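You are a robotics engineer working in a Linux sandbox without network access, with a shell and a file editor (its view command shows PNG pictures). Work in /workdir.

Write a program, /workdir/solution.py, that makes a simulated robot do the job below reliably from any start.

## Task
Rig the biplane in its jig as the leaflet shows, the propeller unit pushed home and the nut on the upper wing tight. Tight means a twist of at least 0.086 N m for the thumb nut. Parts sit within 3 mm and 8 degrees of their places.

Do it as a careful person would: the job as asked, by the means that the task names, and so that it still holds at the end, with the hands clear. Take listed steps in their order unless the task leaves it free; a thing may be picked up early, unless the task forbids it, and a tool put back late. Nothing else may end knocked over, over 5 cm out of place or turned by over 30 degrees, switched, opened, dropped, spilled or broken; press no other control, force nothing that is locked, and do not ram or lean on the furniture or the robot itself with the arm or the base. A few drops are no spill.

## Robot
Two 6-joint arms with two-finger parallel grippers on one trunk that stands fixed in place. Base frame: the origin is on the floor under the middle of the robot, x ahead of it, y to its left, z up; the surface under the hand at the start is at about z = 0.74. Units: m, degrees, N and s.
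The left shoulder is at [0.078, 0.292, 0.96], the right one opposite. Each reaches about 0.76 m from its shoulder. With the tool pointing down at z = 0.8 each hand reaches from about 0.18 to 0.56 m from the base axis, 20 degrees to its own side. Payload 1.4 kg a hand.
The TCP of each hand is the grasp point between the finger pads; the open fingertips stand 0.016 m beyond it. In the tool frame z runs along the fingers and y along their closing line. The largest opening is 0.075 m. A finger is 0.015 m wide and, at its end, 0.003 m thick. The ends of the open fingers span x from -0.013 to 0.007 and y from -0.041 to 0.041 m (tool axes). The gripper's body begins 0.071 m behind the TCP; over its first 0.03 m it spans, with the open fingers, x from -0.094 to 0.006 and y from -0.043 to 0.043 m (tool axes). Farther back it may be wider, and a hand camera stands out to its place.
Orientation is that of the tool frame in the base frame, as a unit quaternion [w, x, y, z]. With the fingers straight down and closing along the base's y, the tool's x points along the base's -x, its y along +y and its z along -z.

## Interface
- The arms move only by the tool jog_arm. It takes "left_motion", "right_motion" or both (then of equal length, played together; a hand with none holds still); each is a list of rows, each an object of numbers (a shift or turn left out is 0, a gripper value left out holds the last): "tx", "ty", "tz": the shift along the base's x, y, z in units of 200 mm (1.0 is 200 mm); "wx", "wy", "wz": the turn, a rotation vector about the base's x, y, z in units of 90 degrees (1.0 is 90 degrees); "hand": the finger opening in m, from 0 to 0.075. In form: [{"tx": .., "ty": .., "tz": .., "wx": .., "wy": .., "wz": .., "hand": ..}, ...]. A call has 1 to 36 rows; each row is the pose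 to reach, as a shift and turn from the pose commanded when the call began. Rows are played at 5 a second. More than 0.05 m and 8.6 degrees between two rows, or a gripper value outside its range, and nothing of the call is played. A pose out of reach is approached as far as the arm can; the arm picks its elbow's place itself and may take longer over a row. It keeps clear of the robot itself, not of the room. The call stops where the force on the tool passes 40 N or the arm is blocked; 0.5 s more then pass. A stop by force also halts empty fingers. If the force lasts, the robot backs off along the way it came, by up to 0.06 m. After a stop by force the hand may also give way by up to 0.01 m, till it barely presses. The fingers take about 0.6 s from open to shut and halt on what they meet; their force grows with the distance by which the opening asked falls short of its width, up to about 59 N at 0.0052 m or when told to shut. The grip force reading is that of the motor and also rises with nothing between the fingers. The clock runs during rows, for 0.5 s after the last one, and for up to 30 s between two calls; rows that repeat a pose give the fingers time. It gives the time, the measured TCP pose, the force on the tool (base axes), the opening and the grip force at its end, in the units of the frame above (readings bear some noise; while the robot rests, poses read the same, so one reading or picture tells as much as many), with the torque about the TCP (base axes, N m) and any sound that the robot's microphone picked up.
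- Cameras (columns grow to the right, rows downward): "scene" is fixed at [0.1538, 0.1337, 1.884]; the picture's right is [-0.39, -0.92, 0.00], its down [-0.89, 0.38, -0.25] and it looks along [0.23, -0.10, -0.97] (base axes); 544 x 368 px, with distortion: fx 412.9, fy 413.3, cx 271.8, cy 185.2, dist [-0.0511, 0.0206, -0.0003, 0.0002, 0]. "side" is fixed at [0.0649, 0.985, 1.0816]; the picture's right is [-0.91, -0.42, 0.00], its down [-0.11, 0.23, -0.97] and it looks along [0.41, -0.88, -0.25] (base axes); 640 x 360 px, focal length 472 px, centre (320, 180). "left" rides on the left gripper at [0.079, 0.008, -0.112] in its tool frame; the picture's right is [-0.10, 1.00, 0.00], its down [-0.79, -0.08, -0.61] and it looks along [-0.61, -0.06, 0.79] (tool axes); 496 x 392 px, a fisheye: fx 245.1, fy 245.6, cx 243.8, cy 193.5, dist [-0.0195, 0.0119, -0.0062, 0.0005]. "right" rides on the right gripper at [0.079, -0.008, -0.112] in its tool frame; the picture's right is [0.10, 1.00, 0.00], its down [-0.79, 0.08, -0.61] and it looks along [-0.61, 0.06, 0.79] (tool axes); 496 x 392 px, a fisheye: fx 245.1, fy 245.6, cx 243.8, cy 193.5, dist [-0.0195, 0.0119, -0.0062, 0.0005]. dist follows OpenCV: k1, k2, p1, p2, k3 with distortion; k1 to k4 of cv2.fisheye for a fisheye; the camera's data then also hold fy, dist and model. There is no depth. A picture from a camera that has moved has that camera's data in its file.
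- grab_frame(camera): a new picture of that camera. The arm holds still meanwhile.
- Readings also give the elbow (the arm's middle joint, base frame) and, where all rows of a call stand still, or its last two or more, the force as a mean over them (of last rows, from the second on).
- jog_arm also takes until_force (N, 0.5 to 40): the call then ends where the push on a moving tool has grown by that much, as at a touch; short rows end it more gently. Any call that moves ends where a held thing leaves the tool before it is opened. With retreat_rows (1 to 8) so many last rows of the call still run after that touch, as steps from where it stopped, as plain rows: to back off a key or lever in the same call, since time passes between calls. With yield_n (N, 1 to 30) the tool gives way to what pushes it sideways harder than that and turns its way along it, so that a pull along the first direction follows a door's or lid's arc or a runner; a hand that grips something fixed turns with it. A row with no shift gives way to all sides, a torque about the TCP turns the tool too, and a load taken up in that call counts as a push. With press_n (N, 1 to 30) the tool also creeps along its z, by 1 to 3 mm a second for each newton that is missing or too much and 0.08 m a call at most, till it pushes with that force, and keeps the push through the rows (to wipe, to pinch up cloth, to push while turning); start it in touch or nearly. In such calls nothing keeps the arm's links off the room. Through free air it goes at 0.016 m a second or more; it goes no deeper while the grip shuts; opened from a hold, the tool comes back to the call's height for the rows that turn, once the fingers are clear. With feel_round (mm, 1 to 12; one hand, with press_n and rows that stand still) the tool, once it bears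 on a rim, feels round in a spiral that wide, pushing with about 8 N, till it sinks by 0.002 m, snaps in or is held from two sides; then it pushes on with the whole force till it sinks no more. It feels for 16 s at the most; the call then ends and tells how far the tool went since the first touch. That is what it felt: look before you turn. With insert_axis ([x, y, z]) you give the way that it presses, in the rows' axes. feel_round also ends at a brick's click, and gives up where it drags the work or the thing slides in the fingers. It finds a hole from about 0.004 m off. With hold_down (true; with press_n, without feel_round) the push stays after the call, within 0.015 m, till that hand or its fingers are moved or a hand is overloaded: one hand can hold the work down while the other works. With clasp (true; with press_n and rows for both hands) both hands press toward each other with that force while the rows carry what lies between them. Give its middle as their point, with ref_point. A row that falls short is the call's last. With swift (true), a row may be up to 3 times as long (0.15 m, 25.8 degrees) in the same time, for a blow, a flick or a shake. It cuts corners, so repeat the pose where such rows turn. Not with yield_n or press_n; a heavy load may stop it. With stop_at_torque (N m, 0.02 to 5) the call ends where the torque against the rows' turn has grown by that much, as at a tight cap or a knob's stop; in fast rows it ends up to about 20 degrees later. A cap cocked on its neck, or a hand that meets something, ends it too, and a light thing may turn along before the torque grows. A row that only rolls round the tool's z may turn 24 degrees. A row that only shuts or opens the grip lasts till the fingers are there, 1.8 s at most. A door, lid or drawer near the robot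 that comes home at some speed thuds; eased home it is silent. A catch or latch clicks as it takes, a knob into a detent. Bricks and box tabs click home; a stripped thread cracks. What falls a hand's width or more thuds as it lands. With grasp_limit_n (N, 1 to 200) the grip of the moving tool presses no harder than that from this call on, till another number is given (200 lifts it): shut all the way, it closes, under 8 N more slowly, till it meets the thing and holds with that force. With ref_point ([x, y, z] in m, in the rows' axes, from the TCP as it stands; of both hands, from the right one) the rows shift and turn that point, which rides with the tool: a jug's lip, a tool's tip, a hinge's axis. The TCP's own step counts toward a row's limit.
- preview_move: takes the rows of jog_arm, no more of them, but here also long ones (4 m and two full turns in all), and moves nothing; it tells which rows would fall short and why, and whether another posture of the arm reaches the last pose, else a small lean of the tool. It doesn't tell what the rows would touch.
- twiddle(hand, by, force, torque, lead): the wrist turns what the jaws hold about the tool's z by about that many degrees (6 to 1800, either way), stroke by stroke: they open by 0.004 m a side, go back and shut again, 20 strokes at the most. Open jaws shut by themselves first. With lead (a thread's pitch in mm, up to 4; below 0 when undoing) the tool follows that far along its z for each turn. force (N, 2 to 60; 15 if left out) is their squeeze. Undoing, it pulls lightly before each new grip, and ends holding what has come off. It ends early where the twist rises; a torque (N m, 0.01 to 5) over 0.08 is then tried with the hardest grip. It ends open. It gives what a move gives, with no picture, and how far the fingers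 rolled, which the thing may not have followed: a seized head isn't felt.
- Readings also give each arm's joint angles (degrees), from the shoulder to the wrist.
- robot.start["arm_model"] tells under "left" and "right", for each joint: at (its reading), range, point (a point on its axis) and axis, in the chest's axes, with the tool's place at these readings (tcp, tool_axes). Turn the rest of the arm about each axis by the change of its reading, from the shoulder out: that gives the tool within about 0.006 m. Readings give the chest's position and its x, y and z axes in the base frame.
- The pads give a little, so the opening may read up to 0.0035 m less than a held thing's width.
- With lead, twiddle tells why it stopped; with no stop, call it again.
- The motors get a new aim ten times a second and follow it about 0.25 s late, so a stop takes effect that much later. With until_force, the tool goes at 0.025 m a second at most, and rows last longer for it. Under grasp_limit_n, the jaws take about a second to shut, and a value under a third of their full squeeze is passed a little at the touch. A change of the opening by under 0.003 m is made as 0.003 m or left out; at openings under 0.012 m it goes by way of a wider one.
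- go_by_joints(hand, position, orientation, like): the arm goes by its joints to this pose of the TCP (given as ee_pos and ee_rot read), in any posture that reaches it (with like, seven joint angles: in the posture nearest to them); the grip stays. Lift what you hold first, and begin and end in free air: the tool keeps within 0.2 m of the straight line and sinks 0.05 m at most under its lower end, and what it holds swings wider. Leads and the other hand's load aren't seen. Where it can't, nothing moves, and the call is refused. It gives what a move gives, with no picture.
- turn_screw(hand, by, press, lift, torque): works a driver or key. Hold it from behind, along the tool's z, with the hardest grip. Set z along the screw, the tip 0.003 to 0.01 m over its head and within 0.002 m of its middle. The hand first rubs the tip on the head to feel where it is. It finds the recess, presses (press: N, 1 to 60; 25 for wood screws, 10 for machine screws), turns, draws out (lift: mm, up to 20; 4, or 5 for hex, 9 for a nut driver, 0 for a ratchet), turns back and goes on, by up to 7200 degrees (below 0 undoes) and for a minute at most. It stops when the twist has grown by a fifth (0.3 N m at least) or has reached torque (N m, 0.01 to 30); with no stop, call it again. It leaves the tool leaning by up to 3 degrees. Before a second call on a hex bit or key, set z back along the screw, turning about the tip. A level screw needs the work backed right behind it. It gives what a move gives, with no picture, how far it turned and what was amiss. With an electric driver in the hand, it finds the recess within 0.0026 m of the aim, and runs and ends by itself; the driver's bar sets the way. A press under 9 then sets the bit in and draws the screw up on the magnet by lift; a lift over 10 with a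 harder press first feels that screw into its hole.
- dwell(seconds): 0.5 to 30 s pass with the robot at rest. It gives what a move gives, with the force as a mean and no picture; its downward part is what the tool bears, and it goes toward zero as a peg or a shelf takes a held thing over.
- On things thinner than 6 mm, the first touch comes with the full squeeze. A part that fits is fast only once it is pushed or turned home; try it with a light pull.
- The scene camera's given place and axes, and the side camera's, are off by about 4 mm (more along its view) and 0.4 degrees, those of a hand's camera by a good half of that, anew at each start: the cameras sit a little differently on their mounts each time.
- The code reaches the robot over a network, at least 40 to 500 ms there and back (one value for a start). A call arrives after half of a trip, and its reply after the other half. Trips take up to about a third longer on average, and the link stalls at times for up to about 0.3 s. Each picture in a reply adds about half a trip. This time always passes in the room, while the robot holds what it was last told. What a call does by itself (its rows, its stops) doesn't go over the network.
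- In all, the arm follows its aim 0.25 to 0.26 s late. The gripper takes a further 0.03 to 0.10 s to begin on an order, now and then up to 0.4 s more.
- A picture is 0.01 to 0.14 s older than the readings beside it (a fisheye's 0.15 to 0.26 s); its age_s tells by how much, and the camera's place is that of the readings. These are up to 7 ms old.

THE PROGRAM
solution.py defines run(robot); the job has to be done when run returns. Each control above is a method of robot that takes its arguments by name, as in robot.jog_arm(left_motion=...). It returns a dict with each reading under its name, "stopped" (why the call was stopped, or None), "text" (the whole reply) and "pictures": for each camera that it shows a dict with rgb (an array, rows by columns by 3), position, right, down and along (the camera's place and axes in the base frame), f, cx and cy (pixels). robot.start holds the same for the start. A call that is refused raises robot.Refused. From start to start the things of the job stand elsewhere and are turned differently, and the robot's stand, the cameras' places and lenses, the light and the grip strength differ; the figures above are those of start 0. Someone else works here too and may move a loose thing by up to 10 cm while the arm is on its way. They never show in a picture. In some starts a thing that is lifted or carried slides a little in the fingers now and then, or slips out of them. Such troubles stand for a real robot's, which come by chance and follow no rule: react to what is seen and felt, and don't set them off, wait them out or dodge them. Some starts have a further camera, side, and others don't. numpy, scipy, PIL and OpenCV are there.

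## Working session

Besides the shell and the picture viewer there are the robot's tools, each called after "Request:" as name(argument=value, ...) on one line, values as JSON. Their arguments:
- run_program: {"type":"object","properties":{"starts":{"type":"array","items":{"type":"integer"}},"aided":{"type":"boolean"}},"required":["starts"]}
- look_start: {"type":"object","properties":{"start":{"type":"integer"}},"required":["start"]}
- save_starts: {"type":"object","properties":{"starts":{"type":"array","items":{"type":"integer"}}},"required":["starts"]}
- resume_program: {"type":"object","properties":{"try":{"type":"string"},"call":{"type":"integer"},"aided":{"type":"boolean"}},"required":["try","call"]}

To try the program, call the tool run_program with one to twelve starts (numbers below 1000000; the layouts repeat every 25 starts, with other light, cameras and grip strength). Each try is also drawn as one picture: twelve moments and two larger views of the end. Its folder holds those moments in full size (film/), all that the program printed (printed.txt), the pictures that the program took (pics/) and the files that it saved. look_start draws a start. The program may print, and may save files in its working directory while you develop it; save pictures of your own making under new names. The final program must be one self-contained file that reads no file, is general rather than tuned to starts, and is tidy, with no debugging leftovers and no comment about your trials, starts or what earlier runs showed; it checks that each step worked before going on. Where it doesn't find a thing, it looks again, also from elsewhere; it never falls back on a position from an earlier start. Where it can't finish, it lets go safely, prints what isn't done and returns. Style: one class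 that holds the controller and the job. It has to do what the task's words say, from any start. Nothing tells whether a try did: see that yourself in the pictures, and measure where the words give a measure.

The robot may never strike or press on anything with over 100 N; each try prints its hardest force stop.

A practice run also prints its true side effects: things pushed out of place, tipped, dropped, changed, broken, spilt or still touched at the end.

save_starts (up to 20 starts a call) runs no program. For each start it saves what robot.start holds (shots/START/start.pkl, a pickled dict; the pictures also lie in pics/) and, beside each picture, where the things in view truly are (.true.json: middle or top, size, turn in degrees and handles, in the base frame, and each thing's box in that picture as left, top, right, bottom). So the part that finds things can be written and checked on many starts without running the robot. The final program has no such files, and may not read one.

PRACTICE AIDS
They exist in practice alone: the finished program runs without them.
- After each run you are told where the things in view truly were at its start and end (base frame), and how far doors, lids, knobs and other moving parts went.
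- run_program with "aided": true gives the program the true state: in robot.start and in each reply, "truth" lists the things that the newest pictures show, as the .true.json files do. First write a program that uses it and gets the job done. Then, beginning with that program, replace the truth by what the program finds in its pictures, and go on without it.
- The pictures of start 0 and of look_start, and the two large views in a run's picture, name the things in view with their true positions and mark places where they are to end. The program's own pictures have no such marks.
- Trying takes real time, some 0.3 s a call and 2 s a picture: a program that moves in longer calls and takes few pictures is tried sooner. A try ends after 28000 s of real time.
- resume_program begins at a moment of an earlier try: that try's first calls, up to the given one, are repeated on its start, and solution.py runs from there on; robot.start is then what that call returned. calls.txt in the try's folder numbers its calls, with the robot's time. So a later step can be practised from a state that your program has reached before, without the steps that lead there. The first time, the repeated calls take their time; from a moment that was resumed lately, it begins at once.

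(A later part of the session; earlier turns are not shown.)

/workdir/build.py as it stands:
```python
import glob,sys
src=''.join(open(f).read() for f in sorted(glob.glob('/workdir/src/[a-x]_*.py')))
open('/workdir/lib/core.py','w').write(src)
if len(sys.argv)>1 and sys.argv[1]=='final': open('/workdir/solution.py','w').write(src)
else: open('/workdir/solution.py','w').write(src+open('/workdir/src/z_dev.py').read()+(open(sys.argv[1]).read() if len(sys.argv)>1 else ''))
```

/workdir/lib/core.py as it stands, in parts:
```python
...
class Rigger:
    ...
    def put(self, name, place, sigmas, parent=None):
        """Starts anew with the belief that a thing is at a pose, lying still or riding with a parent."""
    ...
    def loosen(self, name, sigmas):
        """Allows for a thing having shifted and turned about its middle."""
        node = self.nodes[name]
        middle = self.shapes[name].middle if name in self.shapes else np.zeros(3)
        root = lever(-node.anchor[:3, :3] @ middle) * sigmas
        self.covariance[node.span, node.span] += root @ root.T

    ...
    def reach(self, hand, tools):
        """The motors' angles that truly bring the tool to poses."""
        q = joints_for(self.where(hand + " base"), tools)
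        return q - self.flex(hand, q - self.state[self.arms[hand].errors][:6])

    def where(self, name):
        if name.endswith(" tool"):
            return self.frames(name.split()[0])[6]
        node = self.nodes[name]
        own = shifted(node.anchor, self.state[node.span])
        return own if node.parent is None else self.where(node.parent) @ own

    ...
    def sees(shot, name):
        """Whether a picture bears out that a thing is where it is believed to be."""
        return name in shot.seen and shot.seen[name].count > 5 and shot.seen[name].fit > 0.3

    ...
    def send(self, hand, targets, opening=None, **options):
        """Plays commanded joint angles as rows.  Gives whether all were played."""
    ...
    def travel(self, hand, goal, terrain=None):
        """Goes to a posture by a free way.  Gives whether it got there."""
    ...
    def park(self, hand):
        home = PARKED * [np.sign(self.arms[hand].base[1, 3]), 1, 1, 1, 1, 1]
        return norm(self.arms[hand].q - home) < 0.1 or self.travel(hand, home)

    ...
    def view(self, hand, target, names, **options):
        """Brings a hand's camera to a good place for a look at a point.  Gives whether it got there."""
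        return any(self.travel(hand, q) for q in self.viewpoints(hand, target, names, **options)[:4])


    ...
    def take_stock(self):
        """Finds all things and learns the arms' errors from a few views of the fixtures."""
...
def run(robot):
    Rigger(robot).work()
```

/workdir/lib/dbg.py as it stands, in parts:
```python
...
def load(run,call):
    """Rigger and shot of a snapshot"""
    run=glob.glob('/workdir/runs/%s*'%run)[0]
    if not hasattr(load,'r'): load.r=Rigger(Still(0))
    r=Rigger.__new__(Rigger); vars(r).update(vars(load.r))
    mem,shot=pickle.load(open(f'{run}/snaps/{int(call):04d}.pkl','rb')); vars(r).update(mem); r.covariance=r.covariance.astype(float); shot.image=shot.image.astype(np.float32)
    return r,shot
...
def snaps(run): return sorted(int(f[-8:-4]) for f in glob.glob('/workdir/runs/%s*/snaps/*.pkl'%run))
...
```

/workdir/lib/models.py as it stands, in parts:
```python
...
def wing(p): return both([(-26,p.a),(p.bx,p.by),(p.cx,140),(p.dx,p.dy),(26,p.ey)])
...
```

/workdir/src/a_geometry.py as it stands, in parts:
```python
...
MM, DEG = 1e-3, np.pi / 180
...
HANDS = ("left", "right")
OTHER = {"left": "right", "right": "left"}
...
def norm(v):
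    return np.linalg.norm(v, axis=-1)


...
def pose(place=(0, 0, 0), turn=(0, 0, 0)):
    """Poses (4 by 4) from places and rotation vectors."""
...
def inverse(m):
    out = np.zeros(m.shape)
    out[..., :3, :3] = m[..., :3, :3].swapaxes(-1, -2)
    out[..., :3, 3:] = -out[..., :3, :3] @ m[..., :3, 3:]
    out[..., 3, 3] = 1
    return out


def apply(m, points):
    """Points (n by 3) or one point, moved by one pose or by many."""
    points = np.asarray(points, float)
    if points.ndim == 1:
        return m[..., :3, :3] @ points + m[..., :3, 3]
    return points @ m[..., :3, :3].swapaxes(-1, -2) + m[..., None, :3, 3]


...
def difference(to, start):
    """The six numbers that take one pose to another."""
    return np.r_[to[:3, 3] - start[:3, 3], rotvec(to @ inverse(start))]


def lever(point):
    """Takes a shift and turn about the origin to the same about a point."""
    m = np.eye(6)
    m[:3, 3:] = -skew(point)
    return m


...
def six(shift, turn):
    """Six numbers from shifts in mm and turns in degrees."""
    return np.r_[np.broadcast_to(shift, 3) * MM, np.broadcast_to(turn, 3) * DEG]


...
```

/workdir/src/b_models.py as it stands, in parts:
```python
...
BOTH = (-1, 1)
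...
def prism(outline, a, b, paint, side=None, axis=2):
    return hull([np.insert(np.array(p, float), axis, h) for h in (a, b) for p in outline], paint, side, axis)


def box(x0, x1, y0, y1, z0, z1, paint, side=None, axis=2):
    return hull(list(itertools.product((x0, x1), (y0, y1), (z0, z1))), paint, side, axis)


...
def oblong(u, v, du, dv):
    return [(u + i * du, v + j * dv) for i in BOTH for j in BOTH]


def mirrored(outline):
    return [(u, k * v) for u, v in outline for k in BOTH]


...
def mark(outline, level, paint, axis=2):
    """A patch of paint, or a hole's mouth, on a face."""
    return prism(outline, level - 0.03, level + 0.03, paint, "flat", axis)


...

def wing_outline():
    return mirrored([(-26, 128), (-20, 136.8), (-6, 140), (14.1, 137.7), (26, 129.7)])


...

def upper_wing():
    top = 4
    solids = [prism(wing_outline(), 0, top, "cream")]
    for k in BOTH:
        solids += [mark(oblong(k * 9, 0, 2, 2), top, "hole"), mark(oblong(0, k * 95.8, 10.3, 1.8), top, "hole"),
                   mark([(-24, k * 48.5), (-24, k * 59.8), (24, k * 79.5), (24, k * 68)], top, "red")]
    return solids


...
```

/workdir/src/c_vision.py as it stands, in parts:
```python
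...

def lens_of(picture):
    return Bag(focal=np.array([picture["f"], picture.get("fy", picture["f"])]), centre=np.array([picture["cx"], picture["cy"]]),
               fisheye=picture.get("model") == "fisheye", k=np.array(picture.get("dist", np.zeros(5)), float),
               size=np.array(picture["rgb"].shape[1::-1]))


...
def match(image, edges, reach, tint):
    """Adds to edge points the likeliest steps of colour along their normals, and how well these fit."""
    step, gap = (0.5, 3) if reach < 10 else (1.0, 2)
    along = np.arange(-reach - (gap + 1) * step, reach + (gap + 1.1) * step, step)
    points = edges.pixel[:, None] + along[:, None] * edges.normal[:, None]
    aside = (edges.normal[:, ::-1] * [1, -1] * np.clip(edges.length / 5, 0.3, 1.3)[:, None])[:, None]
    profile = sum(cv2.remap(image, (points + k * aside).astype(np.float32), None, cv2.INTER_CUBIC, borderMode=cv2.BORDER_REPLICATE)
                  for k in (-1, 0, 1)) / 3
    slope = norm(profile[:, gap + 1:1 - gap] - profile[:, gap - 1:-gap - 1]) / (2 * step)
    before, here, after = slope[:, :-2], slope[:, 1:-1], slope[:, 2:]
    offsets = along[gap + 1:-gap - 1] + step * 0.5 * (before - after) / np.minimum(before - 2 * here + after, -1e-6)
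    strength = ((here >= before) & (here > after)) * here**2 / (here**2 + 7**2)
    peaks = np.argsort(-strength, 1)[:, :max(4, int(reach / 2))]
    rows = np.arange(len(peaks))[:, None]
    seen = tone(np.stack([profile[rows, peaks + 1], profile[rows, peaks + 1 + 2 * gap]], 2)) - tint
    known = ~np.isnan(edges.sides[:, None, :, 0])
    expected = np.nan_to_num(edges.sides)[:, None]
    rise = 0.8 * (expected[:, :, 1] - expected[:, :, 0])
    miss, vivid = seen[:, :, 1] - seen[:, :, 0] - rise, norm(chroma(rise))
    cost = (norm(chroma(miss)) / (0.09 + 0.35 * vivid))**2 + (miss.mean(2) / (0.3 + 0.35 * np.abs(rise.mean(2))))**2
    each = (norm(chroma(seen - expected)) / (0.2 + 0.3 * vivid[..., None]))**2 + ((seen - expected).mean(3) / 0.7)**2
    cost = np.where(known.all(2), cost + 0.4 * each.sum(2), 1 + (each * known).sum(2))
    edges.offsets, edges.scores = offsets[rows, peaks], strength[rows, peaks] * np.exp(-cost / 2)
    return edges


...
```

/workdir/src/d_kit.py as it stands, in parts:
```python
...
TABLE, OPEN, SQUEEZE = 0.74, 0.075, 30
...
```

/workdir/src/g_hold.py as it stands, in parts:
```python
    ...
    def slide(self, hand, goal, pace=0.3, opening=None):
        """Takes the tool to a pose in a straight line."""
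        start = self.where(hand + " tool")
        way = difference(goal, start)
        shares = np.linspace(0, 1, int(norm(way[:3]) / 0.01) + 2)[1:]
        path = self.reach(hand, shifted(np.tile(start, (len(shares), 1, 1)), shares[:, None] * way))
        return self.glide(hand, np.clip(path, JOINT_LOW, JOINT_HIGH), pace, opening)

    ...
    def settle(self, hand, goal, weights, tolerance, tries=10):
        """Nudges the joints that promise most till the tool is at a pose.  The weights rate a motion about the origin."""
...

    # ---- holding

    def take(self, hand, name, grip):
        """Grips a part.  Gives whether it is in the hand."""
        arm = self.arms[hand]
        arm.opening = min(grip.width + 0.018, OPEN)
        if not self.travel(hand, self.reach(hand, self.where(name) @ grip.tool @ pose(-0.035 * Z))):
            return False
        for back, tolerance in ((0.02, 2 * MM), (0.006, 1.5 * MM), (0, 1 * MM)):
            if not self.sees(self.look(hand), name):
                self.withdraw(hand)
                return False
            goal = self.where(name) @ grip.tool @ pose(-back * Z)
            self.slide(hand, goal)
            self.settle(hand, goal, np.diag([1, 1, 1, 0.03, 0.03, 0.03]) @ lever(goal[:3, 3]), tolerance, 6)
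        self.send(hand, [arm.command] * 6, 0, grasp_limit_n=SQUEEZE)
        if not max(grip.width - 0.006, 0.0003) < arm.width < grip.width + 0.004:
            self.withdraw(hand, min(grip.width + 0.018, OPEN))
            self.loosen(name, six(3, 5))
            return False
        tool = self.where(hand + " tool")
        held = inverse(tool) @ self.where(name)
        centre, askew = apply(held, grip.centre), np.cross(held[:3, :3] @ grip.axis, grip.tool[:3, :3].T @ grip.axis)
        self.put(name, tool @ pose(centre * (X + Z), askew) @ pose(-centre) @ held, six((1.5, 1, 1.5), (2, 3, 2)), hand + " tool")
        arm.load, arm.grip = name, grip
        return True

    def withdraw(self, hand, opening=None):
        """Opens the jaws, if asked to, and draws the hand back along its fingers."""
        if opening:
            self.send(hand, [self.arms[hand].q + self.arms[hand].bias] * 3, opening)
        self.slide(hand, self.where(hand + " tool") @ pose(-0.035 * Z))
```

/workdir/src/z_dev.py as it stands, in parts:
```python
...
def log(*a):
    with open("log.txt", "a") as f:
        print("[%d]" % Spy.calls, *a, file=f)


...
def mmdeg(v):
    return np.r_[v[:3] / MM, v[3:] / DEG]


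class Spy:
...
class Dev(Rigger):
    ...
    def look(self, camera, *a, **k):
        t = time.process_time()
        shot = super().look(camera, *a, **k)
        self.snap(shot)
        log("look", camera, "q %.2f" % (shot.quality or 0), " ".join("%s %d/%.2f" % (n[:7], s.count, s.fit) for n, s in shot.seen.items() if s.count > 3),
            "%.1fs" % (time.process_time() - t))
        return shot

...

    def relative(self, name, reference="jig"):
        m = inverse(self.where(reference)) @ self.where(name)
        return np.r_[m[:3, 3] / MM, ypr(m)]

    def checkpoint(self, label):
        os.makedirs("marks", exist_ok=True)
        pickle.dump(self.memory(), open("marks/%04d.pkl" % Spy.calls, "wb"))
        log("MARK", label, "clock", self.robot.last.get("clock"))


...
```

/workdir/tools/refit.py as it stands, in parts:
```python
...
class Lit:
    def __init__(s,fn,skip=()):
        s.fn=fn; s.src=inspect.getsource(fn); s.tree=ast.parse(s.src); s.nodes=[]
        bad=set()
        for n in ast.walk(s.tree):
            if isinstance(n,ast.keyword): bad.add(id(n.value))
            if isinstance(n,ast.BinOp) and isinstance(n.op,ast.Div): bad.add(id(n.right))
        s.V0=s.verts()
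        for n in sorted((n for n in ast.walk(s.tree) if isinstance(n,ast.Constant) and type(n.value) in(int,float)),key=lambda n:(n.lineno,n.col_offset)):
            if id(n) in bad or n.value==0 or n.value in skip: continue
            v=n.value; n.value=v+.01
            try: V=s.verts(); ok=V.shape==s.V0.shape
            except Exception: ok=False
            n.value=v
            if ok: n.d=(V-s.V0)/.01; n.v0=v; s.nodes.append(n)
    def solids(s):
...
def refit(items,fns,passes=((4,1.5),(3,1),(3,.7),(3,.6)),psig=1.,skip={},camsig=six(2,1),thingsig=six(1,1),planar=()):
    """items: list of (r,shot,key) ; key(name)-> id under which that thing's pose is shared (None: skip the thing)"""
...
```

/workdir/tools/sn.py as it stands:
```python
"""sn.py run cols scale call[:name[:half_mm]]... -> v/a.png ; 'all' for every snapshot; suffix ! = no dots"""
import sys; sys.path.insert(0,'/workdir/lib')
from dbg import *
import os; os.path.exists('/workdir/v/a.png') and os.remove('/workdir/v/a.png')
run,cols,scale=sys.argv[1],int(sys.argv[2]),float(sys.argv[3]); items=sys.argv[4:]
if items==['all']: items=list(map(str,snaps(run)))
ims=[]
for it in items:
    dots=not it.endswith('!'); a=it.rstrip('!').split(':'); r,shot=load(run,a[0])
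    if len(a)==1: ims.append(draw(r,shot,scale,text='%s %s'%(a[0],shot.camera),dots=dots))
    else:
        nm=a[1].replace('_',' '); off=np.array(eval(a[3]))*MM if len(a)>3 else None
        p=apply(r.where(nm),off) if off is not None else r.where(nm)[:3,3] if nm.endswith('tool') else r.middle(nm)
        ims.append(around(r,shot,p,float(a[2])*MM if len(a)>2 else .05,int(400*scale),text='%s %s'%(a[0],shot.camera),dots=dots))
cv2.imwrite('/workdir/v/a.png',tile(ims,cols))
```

```bash
cd /workdir && python3 - <<'E'
s=open('src/g_hold.py').read()
i=s.index('    # ---- holding')
s=s[:i]+'''    # ---- holding

    def take(self, name, carry):
        """Grips a part and lifts it.  Gives whether it is in the hand."""
        hand = HANDS[carry.hand]
        arm, grip = self.arms[hand], inverse(self.where(name)) @ carry.start @ carry.tool
        arm.opening = min(carry.width + 0.016, OPEN)
        if not self.travel(hand, self.reach(hand, self.where(name) @ grip @ pose(-0.03 * Z))):
            return False
        for back, tolerance in ((0.016, 2 * MM), (0, 1.2 * MM)):
            if not self.sees(self.look(hand), name):
                self.withdraw(hand)
                return False
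            goal = self.where(name) @ grip @ pose(-back * Z)
            self.slide(hand, goal)
            self.settle(hand, goal, np.diag([1, 1, 1, 0.03, 0.03, 0.03]) @ lever(goal[:3, 3]), tolerance, 6)
        self.look(hand)
        self.send(hand, [arm.command] * 7, 0, grasp_limit_n=SQUEEZE)
        if not max(carry.width - 0.006, 0.0003) < arm.width < carry.width + 0.004:
            self.withdraw(hand, min(carry.width + 0.016, OPEN))
            self.loosen(name, six(3, 5))
            return False
        tool = self.where(hand + " tool")
        held = inverse(tool) @ self.where(name)
        centre, askew = apply(held, carry.centre), np.cross(held[:3, :3] @ carry.axis, carry.tool[:3, :3].T @ carry.axis)
        self.put(name, tool @ pose(centre * (X + Z), askew) @ pose(-centre) @ held @ inverse(carry.twin), six((1, 1, 1), (2, 2, 2)), hand + " tool")
        arm.load, arm.grip = name, Bag(width=arm.width, open=min(carry.width + 0.016, OPEN))
        self.slide(hand, pose(0.025 * Z) @ tool)
        return self.sees(self.look(hand), name)

    def withdraw(self, hand, opening=None):
        """Opens the jaws, if asked to, and draws the hand back along its fingers."""
        if opening:
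            self.send(hand, [self.arms[hand].q + self.arms[hand].bias] * 3, opening)
        self.slide(hand, self.where(hand + " tool") @ pose(-0.03 * Z))

'''
open('src/g_hold.py','w').write(s)
s=open('src/z_dev.py').read()
s=s.replace('''    def relative(self, name''','''    def settle(self, hand, goal, weights, tolerance, *a, **k):
        c = Spy.calls
        first = mmdeg(difference(goal, self.where(hand + " tool")))
        left = super().settle(hand, goal, weights, tolerance, *a, **k)
        log("settle", hand, first, "->", mmdeg(difference(goal, self.where(hand + " tool"))), "left %.2f in %d" % (left / MM, Spy.calls - c))
        return left

    def plan(self, name, *a, **k):
        t = time.process_time()
        p = super().plan(name, *a, **k)
        if p is None:
            log("plan", name, "NONE")
        else:
            log("plan", name, HANDS[p.hand], "spot" * p.spot, "%.1f" % p.total, "lean %.0f %.0f" % tuple(np.degrees(np.arccos(-(m @ p.tool)[2, 2])) for m in (p.start, p.end)),
                "at", p.centre / MM, "%.1fs" % (time.process_time() - t))
        return p

    def take(self, name, carry):
        done = super().take(name, carry)
        hand = HANDS[carry.hand]
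        log("take", name, done, "width %.1f" % (self.arms[hand].width / MM), "force", self.robot.last[hand + "_finger_force"],
            "off plan", mmdeg(difference(self.where(name) @ carry.twin @ carry.tool, self.where(hand + " tool"))))
        return done

    def relative(self, name''')
open('src/z_dev.py','w').write(s)
E
cat > /tmp/x1.py <<'E'


class Trial(Dev):
    def trial(self, resumed):
        if not resumed:
            self.take_stock()
            self.checkpoint("stock")
        name = "lower wing"
        p = self.plan(name)
        hand = HANDS[p.hand]; other = OTHER[hand]
        if not self.take(name, p):
            return
        self.checkpoint("taken")
        # show it to the other camera from several sides
        for place, turn in (((0.36, 0.1, 0.93), (0, 0, 0)), ((0.36, 0.1, 0.95), (-0.9, 0, 0)), ((0.4, 0.1, 0.97), (-0.7, -0.5, 0))):
            tool = pose(place, turn) @ inverse(self.where(name)) @ self.where(hand + " tool")
            self.park(other)
            log("travel", self.travel(hand, self.reach(hand, tool)))
            self.look(hand)
            for off in ((0, -0.09, 0), (0, -0.03, 0), (0.0, -0.055, 0)):
                log("view", self.view(other, apply(self.where(name), off), [name], reference=other, distances=(0.11, 0.16)))
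                self.look(other)
E
python3 build.py /tmp/x1.py; rm -f resume.txt
```

```text
(no output)
```

Request:
run_program(starts=[9])

```text
start 9: the program ran to its end; ended at 128 s after 52 calls; force stops 0; side effects: biplane lower is still touched; picture: runs/012_start9/film.png
truly, at the start (base frame, m): lower wing middle [0.395, 0.27, 0.76], turned -90.0 degrees; upper wing middle [0.477, 0.27, 0.757], turned -90.0 degrees; tailplane middle [0.557, 0.27, 0.756], turned -90.0 degrees; fuselage middle [0.547, 0.071, 0.775], turned -98.0 degrees; wing strut middle [0.537, -0.364, 0.775], turned -90.0 degrees; wing strut middle [0.537, -0.4, 0.775], turned -90.0 degrees; wing pylon middle [0.615, -0.305, 0.751], turned -146.0 degrees; tail fin middle [0.542, -0.436, 0.77], turned -90.0 degrees; propeller unit middle [0.411, -0.4, 0.771], turned -90.0 degrees; thumb nut middle [0.56, -0.174, 0.746], turned 9.0 degrees; mailing box lid flap middle [0.3, -0.581, 0.741], turned to 0.0 degrees (shut 90.0, open 0.0); mailing box left lid wing middle [0.191, -0.671, 0.741], turned to 0.0 degrees (shut 90.0, open 0.0); mailing box lid middle [0.3, -0.673, 0.741], turned to 0.0 degrees (shut 90.0, open 0.0); mailing box right lid wing middle [0.409, -0.671, 0.741], turned to 0.0 degrees (shut 90.0, open 0.0); mailing box left back ear middle [0.181, -0.771, 0.741], turned to 0.0 degrees (shut 90.0, open 0.0); mailing box back wall middle [0.3, -0.77, 0.741], turned to -0.0 degrees (shut 90.0, open 0.0)
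truly, at the end (base frame, m): lower wing middle [0.4, 0.097, 0.974], turned -102.0 degrees; upper wing middle [0.477, 0.27, 0.757], turned -90.0 degrees; tailplane middle [0.557, 0.27, 0.756], turned -90.0 degrees; fuselage middle [0.547, 0.071, 0.775], turned -98.0 degrees; wing strut middle [0.537, -0.364, 0.775], turned -90.0 degrees; wing strut middle [0.537, -0.4, 0.775], turned -90.0 degrees; wing pylon middle [0.615, -0.305, 0.751], turned -146.0 degrees; tail fin middle [0.542, -0.436, 0.77], turned -90.0 degrees; propeller unit middle [0.411, -0.4, 0.771], turned -90.0 degrees; thumb nut middle [0.56, -0.174, 0.746], turned 9.0 degrees; biplane leaflet middle [0.722, -0.015, 0.885], turned -90.0 degrees; pendant lamp rocker middle [0.784, 0.237, 1.193], turned to 7.0 degrees (shut -7.0, open 7.0)
truly, parts that move: mailing box lid flap turns from 90 (shut) to 0 (open) degrees: 0 at the start, 0 to 0 on the way, 0 at the end; mailing box left lid wing turns from 90 (shut) to 0 (open) degrees: 0 at the start, 0 to 0 on the way, 0 at the end; mailing box lid turns from 90 (shut) to 0 (open) degrees: 0 at the start, 0 to 0 on the way, 0 at the end; mailing box right lid wing turns from 90 (shut) to 0 (open) degrees: 0 at the start, 0 to 0 on the way, 0 at the end; mailing box left back ear turns from 90 (shut) to 0 (open) degrees: 0 at the start, 0 to 0 on the way, 0 at the end; mailing box back wall turns from 90 (shut) to 0 (open) degrees: -0 at the start, -0 to -0 on the way, -0 at the end; pendant lamp rocker turns from -7 (shut) to 7 (open) degrees: 7 at the start, 7 to 7 on the way, 7 at the end
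```

```bash
cd /workdir && sed -n '15,$p' runs/012_start9/log.txt | cut -c1-260
```

```text
[23] MARK stock clock 65.9
[23] plan lower wing left  0.3 lean 8 8 at [ 0.   10.94  2.  ] 3.9s
[25] look left q 0.62 bench 12/0.82 rack 70/0.82 lower w 165/0.53 tailpla 55/0.53 upper w 74/0.65 fuselag 5/0.49 leaflet 18/0.72 0.2s
[26] settle left [-0.25 -0.43 -0.58 -0.05  0.    0.01] -> [-0.25 -0.43 -0.58 -0.05  0.    0.01] left 0.76 in 0
[27] look left q 0.60 bench 12/0.83 rack 72/0.78 lower w 168/0.52 tailpla 57/0.50 upper w 77/0.66 fuselag 4/0.32 leaflet 18/0.69 0.2s
[28] settle left [ 0.26 -0.82 -0.38 -0.05  0.14 -0.02] -> [ 0.26 -0.82 -0.38 -0.05  0.14 -0.02] left 0.94 in 0
[29] look left q 0.60 bench 11/0.85 rack 71/0.71 lower w 160/0.54 tailpla 64/0.54 upper w 75/0.70 fuselag 8/0.28 leaflet 18/0.73 0.2s
[32] look left q 0.66 jig 7/0.75 bench 12/0.84 rack 44/0.82 tailpla 56/0.53 upper w 77/0.67 fuselag 13/0.49 leaflet 20/0.74 lower w 153/0.54 0.4s
[32] take lower wing True width 51.2 force 26.1 off plan [-0.6  -0.6  -0.44  0.13  0.6   0.05]
[32] MARK taken clock 87.1
[33] travel True
[34] look left q 0.59 jig 110/0.62 rack 6/0.66 upper w 21/0.77 fuselag 127/0.53 nut 12/0.53 leaflet 33/0.87 lower w 148/0.53 0.3s
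[34] view False
[35] look right q 0.68 jig 115/0.61 bench 52/0.81 rack 5/0.66 stand 50/0.87 tray 46/0.82 tailpla 3/0.70 fin 6/0.77 right s 5/0.44 upper w 3/0.59 fuselag 51/0.57 propell 29/0.45 nut 9/0.66 leaflet 32/0.87 lower w 6/0.69 0.3s
[35] view False
[36] look right q 0.68 jig 115/0.62 bench 52/0.81 rack 4/0.65 stand 50/0.87 tray 46/0.82 tailpla 3/0.68 fin 6/0.78 right s 5/0.43 upper w 3/0.63 fuselag 52/0.57 propell 28/0.44 nut 9/0.67 leaflet 32/0.87 lower w 6/0.65 0.3s
[36] view False
[37] look right q 0.68 jig 115/0.59 bench 52/0.81 rack 4/0.65 stand 50/0.87 tray 46/0.82 tailpla 3/0.68 fin 6/0.78 right s 5/0.45 upper w 3/0.59 fuselag 52/0.59 propell 28/0.45 nut 9/0.66 leaflet 32/0.87 lower w 6/0.66 0.3s
[38] travel True
[39] look left q 0.63 jig 97/0.56 bench 6/0.62 stand 29/0.78 tray 15/0.68 left st 5/0.78 right s 5/0.66 fuselag 44/0.67 pylon 8/0.77 nut 8/0.53 leaflet 28/0.76 lower w 143/0.50 0.3s
[40] view True
[41] look right q 0.66 jig 127/0.70 bench 15/0.60 rack 71/0.66 stand 6/0.87 tailpla 13/0.69 upper w 35/0.75 fuselag 101/0.62 nut 21/0.54 leaflet 17/0.80 lower w 63/0.53 0.3s
[41] view False
[42] look right q 0.66 jig 129/0.69 bench 15/0.61 rack 71/0.65 stand 6/0.86 tailpla 13/0.67 upper w 35/0.74 fuselag 101/0.61 nut 23/0.53 leaflet 17/0.81 lower w 63/0.54 0.3s
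[43] view True
[44] look right q 0.65 jig 87/0.65 bench 20/0.75 rack 67/0.64 tailpla 10/0.81 upper w 33/0.76 fuselag 36/0.47 leaflet 16/0.84 lower w 51/0.46 0.3s
[46] travel True
[47] look left q 0.74 jig 19/0.80 bench 11/0.80 stand 10/0.86 tray 6/0.75 propell 9/0.49 leaflet 23/0.82 lower w 145/0.52 0.3s
[48] view True
[49] look right q 0.75 jig 25/0.78 bench 29/0.74 rack 65/0.82 stand 16/0.85 tailpla 17/0.79 upper w 43/0.81 fuselag 65/0.72 nut 23/0.41 leaflet 23/0.84 lower w 65/0.76 0.3s
[49] view False
[50] look right q 0.75 jig 25/0.77 bench 27/0.79 rack 65/0.82 stand 15/0.85 tailpla 17/0.81 upper w 43/0.81 fuselag 63/0.72 nut 23/0.40 leaflet 23/0.84 lower w 62/0.79 0.3s
[51] view True
[52] look right q 0.73 jig 83/0.73 bench 20/0.73 rack 68/0.77 tailpla 15/0.79 upper w 23/0.80 fuselag 17/0.49 leaflet 8/0.87 lower w 51/0.71 0.3s
[52] MARK end clock 127.5
```

```bash
cd /workdir && python3 tools/sn.py 012 3 1 29 32 34 41! 49! 52!
```

```text
(no output)
```

View /workdir/v/a.png

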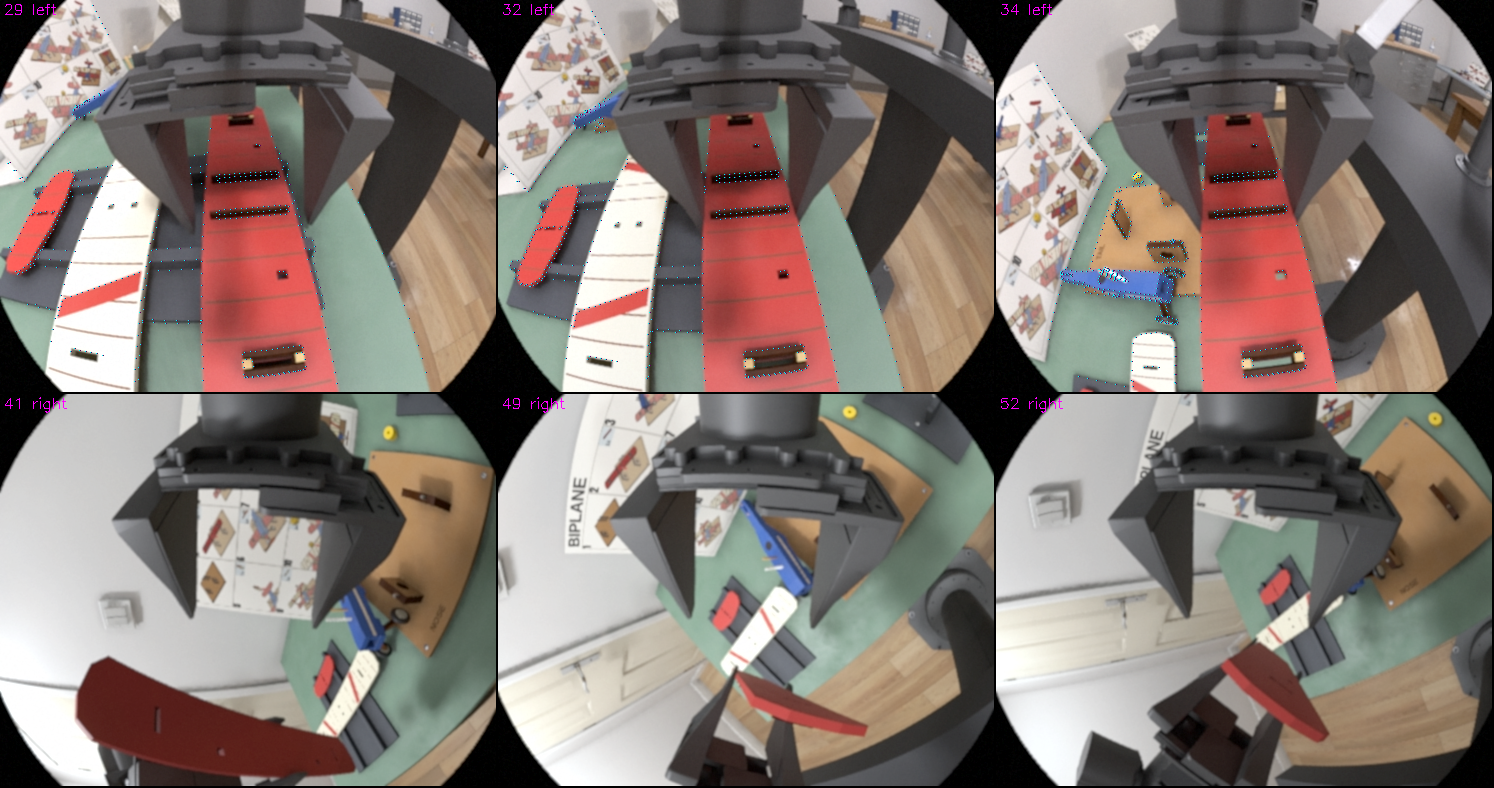

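```bash
cd /workdir && python3 tools/sn.py 012 3 1.1 '34:lower_wing:18:(-2,95.8,8)!' '34:lower_wing:10:(-12,55,4)!' '34:lower_wing:32:(0,0,6)!' '47:lower_wing:18:(-2,95.8,8)' '47:lower_wing:10:(-12,55,4)' '47:lower_wing:32:(0,0,6)'
```

```text
(no output)
```

View /workdir/v/a.png

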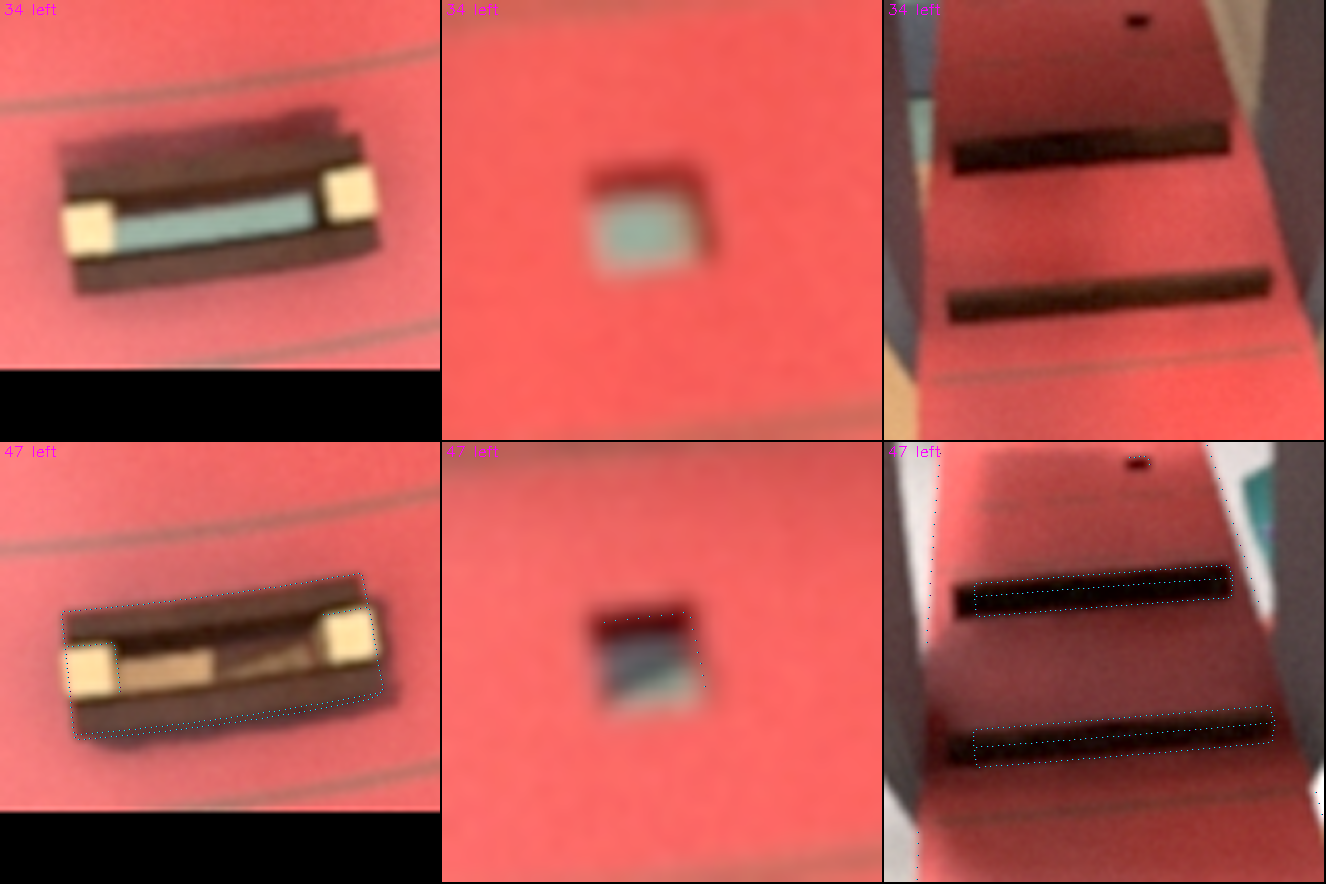

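```bash
cd /workdir && python3 - <<'E'
s=open('src/b_models.py').read()
a=s.index('def wing_outline'); b=s.index('def upper_wing')
s=s[:a]+'''def wing(paint):
    return prism(mirrored([(-26, 128), (-20, 136.8), (-6, 140), (14.1, 137.7), (26, 129.7)]), 0, 4, paint)


def lower_wing():
    top, middle, span, long, inner, socket, slot, wide = 4, -2, 95.8, 12, 8.2, 10.9, 2, 5
    solids = [wing("red")]
    for k in BOTH:
        solids += [box(-22, 22, k * 13.9, k * 17.1, top, 8, "burnt"), mark(oblong(-12, k * 55, 2.2, 2.2), top, "hole")]
        for j in BOTH:
            solids += [box(middle - long, middle + long, k * span + j * slot, k * span + j * wide, top, socket, "burnt"),
                       box(middle + j * inner, middle + j * long, k * span - slot, k * span + slot, top, socket, "birch", "burnt")]
    return solids


'''+s[b:]
s=s.replace('prism(wing_outline(), 0, top, "cream")','wing("cream")')
open('src/b_models.py','w').write(s)
E
python3 build.py /tmp/x1.py
cat > tools/rf.py <<'E'
"""rf.py fn1,fn2 run[:from[:to]]... : refit model literals. A part's pose is shared between snapshots of a run as long as its node keeps its anchor"""
import sys; sys.path.insert(0,'/workdir/lib'); sys.path.insert(0,'/workdir/tools')
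from refit import *
def items_of(specs,names=None):
    items=[]
    for spec in specs:
        a=spec.split(':'); lo=int(a[1]) if len(a)>1 else 0; hi=int(a[2]) if len(a)>2 else 99999
        for c in snaps(a[0]):
            if not lo<=c<=hi: continue
            r,shot=load(a[0],c)
            if shot.camera=='scene' or not hasattr(shot,'quality'): continue
            def key(k,r=r,c=c,run=a[0]):
                if k in('leaflet',): return None
                n=r.nodes[k]
                if k in r.held(): return (run,k,c)
                return (run,k,round(float(n.anchor.sum()),9),len(r.fitted) if k in r.fitted else 0)
            items.append((r,shot,key))
    return items
if __name__=='__main__':
    fns=[getattr(core,f) for f in sys.argv[1].split(',')]
    items=items_of(sys.argv[2:]); print(len(items),'views')
    refit(items,fns)
E
python3 tools/rf.py lower_wing,upper_wing,tailplane,jig 010_start0 010_start9 012
```

```text
46 viewsTraceback (most recent call last):
  File "/workdir/tools/rf.py", line 22, in <module>
    refit(items,fns)
    ~~~~~^^^^^^^^^^^
  File "/workdir/tools/refit.py", line 41, in refit
    shapes={f:build(l.solids()) for f,l in lits.items()}; H=np.zeros((n,n)); g=np.zeros(n); st=[]
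              ~~~~~^^^^^^^^^^^^
  File "/workdir/lib/core.py", line 411, in build
    shape.paints += [side if side in PAINTS and abs(plane[axis]) < 0.9 else paint for plane in own]
                                                    ~~~~~^^^^^^
IndexError: only integers, slices (`:`), ellipsis (`...`), numpy.newaxis (`None`) and integer or boolean arrays are valid indices
```

```bash
cd /workdir && python3 - <<'E'
s=open('tools/refit.py').read()
s=s.replace("s.src=inspect.getsource(fn);","s.src=inspect.getsource(fn); s.src=(inspect.getsource(core.wing) if 'wing(\"' in s.src else '')+s.src;")
s=s.replace("if ok: n.d=","if ok and np.abs(V-s.V0).max()>0: n.d=")
open('tools/refit.py','w').write(s)
E
python3 tools/rf.py lower_wing,upper_wing,tailplane,jig 010_start0 010_start9 012
```

```text
46 views
rms 0.38 inl 0.62
def wing(paint):
    return prism(mirrored([(-26>26.2, 128), (-20, 136.8>137.0), (-6?, 140), (14.1?, 137.7>137.9), (26, 129.7)]), 0, 4, paint)
def lower_wing():
    top, middle, span, long, inner, socket, slot, wide = 4>3.8, -2, 95.8, 12>11.6, 8.2, 10.9>10.7, 2, 5
    solids = [wing("red")]
    for k in BOTH:
        solids += [box(-22, 22>21.8, k * 13.9>14.6, k * 17.1>16.6, top, 8>8.5, "burnt"), mark(oblong(-12?, k * 55?, 2.2?, 2.2?), top, "hole")]
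        for j in BOTH:
            solids += [box(middle - long, middle + long, k * span + j * slot, k * span + j * wide, top, socket, "burnt"),
                       box(middle + j * inner, middle + j * long, k * span - slot, k * span + slot, top, socket, "birch", "burnt")]
    return solids

def wing(paint):
    return prism(mirrored([(-26>26.3, 128?), (-20?, 136.8>137.1), (-6?, 140>140.3), (14.1?, 137.7>138.2), (26>26.5, 129.7>129.9)]), 0, 4>3.6, paint)
def upper_wing():
    top = 4>3.6
    solids = [wing("cream")]
    for k in BOTH:
        solids += [mark(oblong(k * 9, 0, 2>2.2, 2), top, "hole"), mark(oblong(0, k * 95.8, 10.3, 1.8>1.6), top, "hole"),
                   mark([(-24?, k * 48.5?), (-24?, k * 59.8?), (24?, k * 79.5>79.3), (24?, k * 68>68.2)], top, "red")]
    return solids

def tailplane():
    top = 3>2.4
    return [prism(mirrored([(-19?, 16.3?), (-12.2?, 46?), (-2.2?, 54>54.4), (11.8?, 54>54.2), (19?, 46?)]), 0, top, "red"),
            mark(oblong(0, 0, 6.4?, 1.6?), top, "hole")] + [mark(oblong(k * 13?, 0, 1.6?, 1.6?), top, "hole") for k in BOTH]

def jig():
    plate, top, post, thick, wide, notch, ears = 8.9>8.3, 44.7>44.5, 80>80.2, 3>2.7, 16, 58.6>58.2, 63.7>63.2
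    solids = [box(-68, 135.3>136.2, -109.7>110.2, 109.7>110.2, 0, plate, "mdf"),
              box(post - thick, post + thick, -wide, wide, plate, notch, "mdf", "burnt", 0)]
    for k in BOTH:
        solids += [box(-24>23.7, 24, k * 50>50.5, k * 60, plate, top, "mdf", "burnt", 1),
                   rod(-12, k * 55, 1.8>2.0, top, 51.7>52.4, "steel"),
                   prism([(k * 5.9?, notch), (k * wide, notch), (k * wide, ears), (k * 10.3?, ears)], post - thick, post + thick, "mdf", "burnt", 0)]
        solids += [mark(ring(0, 26.8>26.5, 9.1>8.9, 14), k * y, "burnt", 1) for y in (50?, 60)]
        solids += [mark(ring(x, k * 100, 3.2>3.5, 8), plate, "steel") for x in (-58.2>57.8, 125.9>126.2)]
    return solids
```

```bash
cd /workdir && python3 - <<'E'
s=open('src/c_vision.py').read()
old=s[s.index("    slope = norm(profile[:, gap + 1"):s.index("    before, here, after = ")]
new='''    light = np.maximum(profile, 1)**GAMMA
    level = ((light[:, 2 * gap:] + light[:, :-2 * gap]).mean(2) / 2)**(1 - 1 / GAMMA) * GAMMA
    rise = norm(light[:, gap + 1:1 - gap] - light[:, gap - 1:-gap - 1]) / (2 * step)
    slope = rise
'''
s=s.replace(old,new)
s=s.replace("strength = ((here >= before) & (here > after)) * here**2 / (here**2 + 7**2)","strength = ((here >= before) & (here > after)) * here**2 / (here**2 + (7 * level[:, 1:-1])**2)")
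s=s.replace("def lens_of(picture):","GAMMA = float(__import__('os').environ.get('G', 1))\n\n\ndef lens_of(picture):")
open('src/c_vision.py','w').write(s)
E
python3 build.py /tmp/x1.py
for g in 1.5 2.2; do G=$g python3 tools/rf.py lower_wing,upper_wing,jig 010_start0 010_start9 012 | grep -E "rms|>"; done
```

```text
rms 0.36 inl 0.62
    return prism(mirrored([(-26, 128), (-20, 136.8>137.0), (-6?, 140), (14.1?, 137.7>137.9), (26, 129.7)]), 0, 4, paint)
    top, middle, span, long, inner, socket, slot, wide = 4>3.8, -2, 95.8, 12>11.5, 8.2, 10.9, 2, 5
        solids += [box(-22, 22, k * 13.9>14.6, k * 17.1, top, 8>8.4, "burnt"), mark(oblong(-12?, k * 55?, 2.2?, 2.2?), top, "hole")]
    return prism(mirrored([(-26, 128?), (-20?, 136.8), (-6?, 140>140.3), (14.1?, 137.7>138.3), (26>26.3, 129.7>129.9)]), 0, 4>2.9, paint)
    top = 4>2.9
        solids += [mark(oblong(k * 9, 0, 2>2.2, 2>2.2), top, "hole"), mark(oblong(0, k * 95.8>96.0, 10.3, 1.8), top, "hole"),
    plate, top, post, thick, wide, notch, ears = 8.9>8.5, 44.7, 80, 3, 16, 58.6>58.3, 63.7>63.4
    solids = [box(-68, 135.3>135.7, -109.7>110.0, 109.7>110.1, 0, plate, "mdf"),
        solids += [box(-24>23.8, 24, k * 50, k * 60, plate, top, "mdf", "burnt", 1),
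                   rod(-12, k * 55, 1.8, top, 51.7>52.6, "steel"),
        solids += [mark(ring(x, k * 100>99.7, 3.2>3.6, 8), plate, "steel") for x in (-58.2>57.7, 125.9>126.3)]
rms 0.37 inl 0.62
    return prism(mirrored([(-26>25.8, 128>127.8), (-20>19.8, 136.8), (-6?, 140>139.8), (14.1?, 137.7), (26, 129.7>129.9)]), 0, 4, paint)
    top, middle, span, long, inner, socket, slot, wide = 4>3.5, -2, 95.8, 12>11.5, 8.2, 10.9, 2>1.8, 5>5.2
        solids += [box(-22, 22>22.2, k * 13.9>14.2, k * 17.1>17.4, top, 8, "burnt"), mark(oblong(-12?, k * 55?, 2.2?, 2.2?), top, "hole")]
    return prism(mirrored([(-26, 128?), (-20?, 136.8), (-6?, 140>140.2), (14.1?, 137.7>138.3), (26, 129.7>129.9)]), 0, 4>1.9, paint)
    top = 4>2.0
        solids += [mark(oblong(k * 9, 0, 2>2.3, 2>2.4), top, "hole"), mark(oblong(0, k * 95.8>96.0, 10.3>10.5, 1.8>2.2), top, "hole"),
                   mark([(-24?, k * 48.5?), (-24?, k * 59.8?), (24?, k * 79.5>79.8), (24?, k * 68>67.8)], top, "red")]
    plate, top, post, thick, wide, notch, ears = 8.9>8.6, 44.7, 80, 3>3.3, 16, 58.6>58.4, 63.7>63.5
    solids = [box(-68>67.8, 135.3, -109.7, 109.7>110.0, 0, plate, "mdf"),
        solids += [box(-24, 24, k * 50>49.8, k * 60>60.2, plate, top, "mdf", "burnt", 1),
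                   rod(-12, k * 55, 1.8, top, 51.7>52.6, "steel"),
        solids += [mark(ring(0, 26.8, 9.1>9.3, 14), k * y, "burnt", 1) for y in (50?, 60)]
        solids += [mark(ring(x, k * 100>99.8, 3.2>3.8, 8), plate, "steel") for x in (-58.2>57.7, 125.9>126.1)]
```

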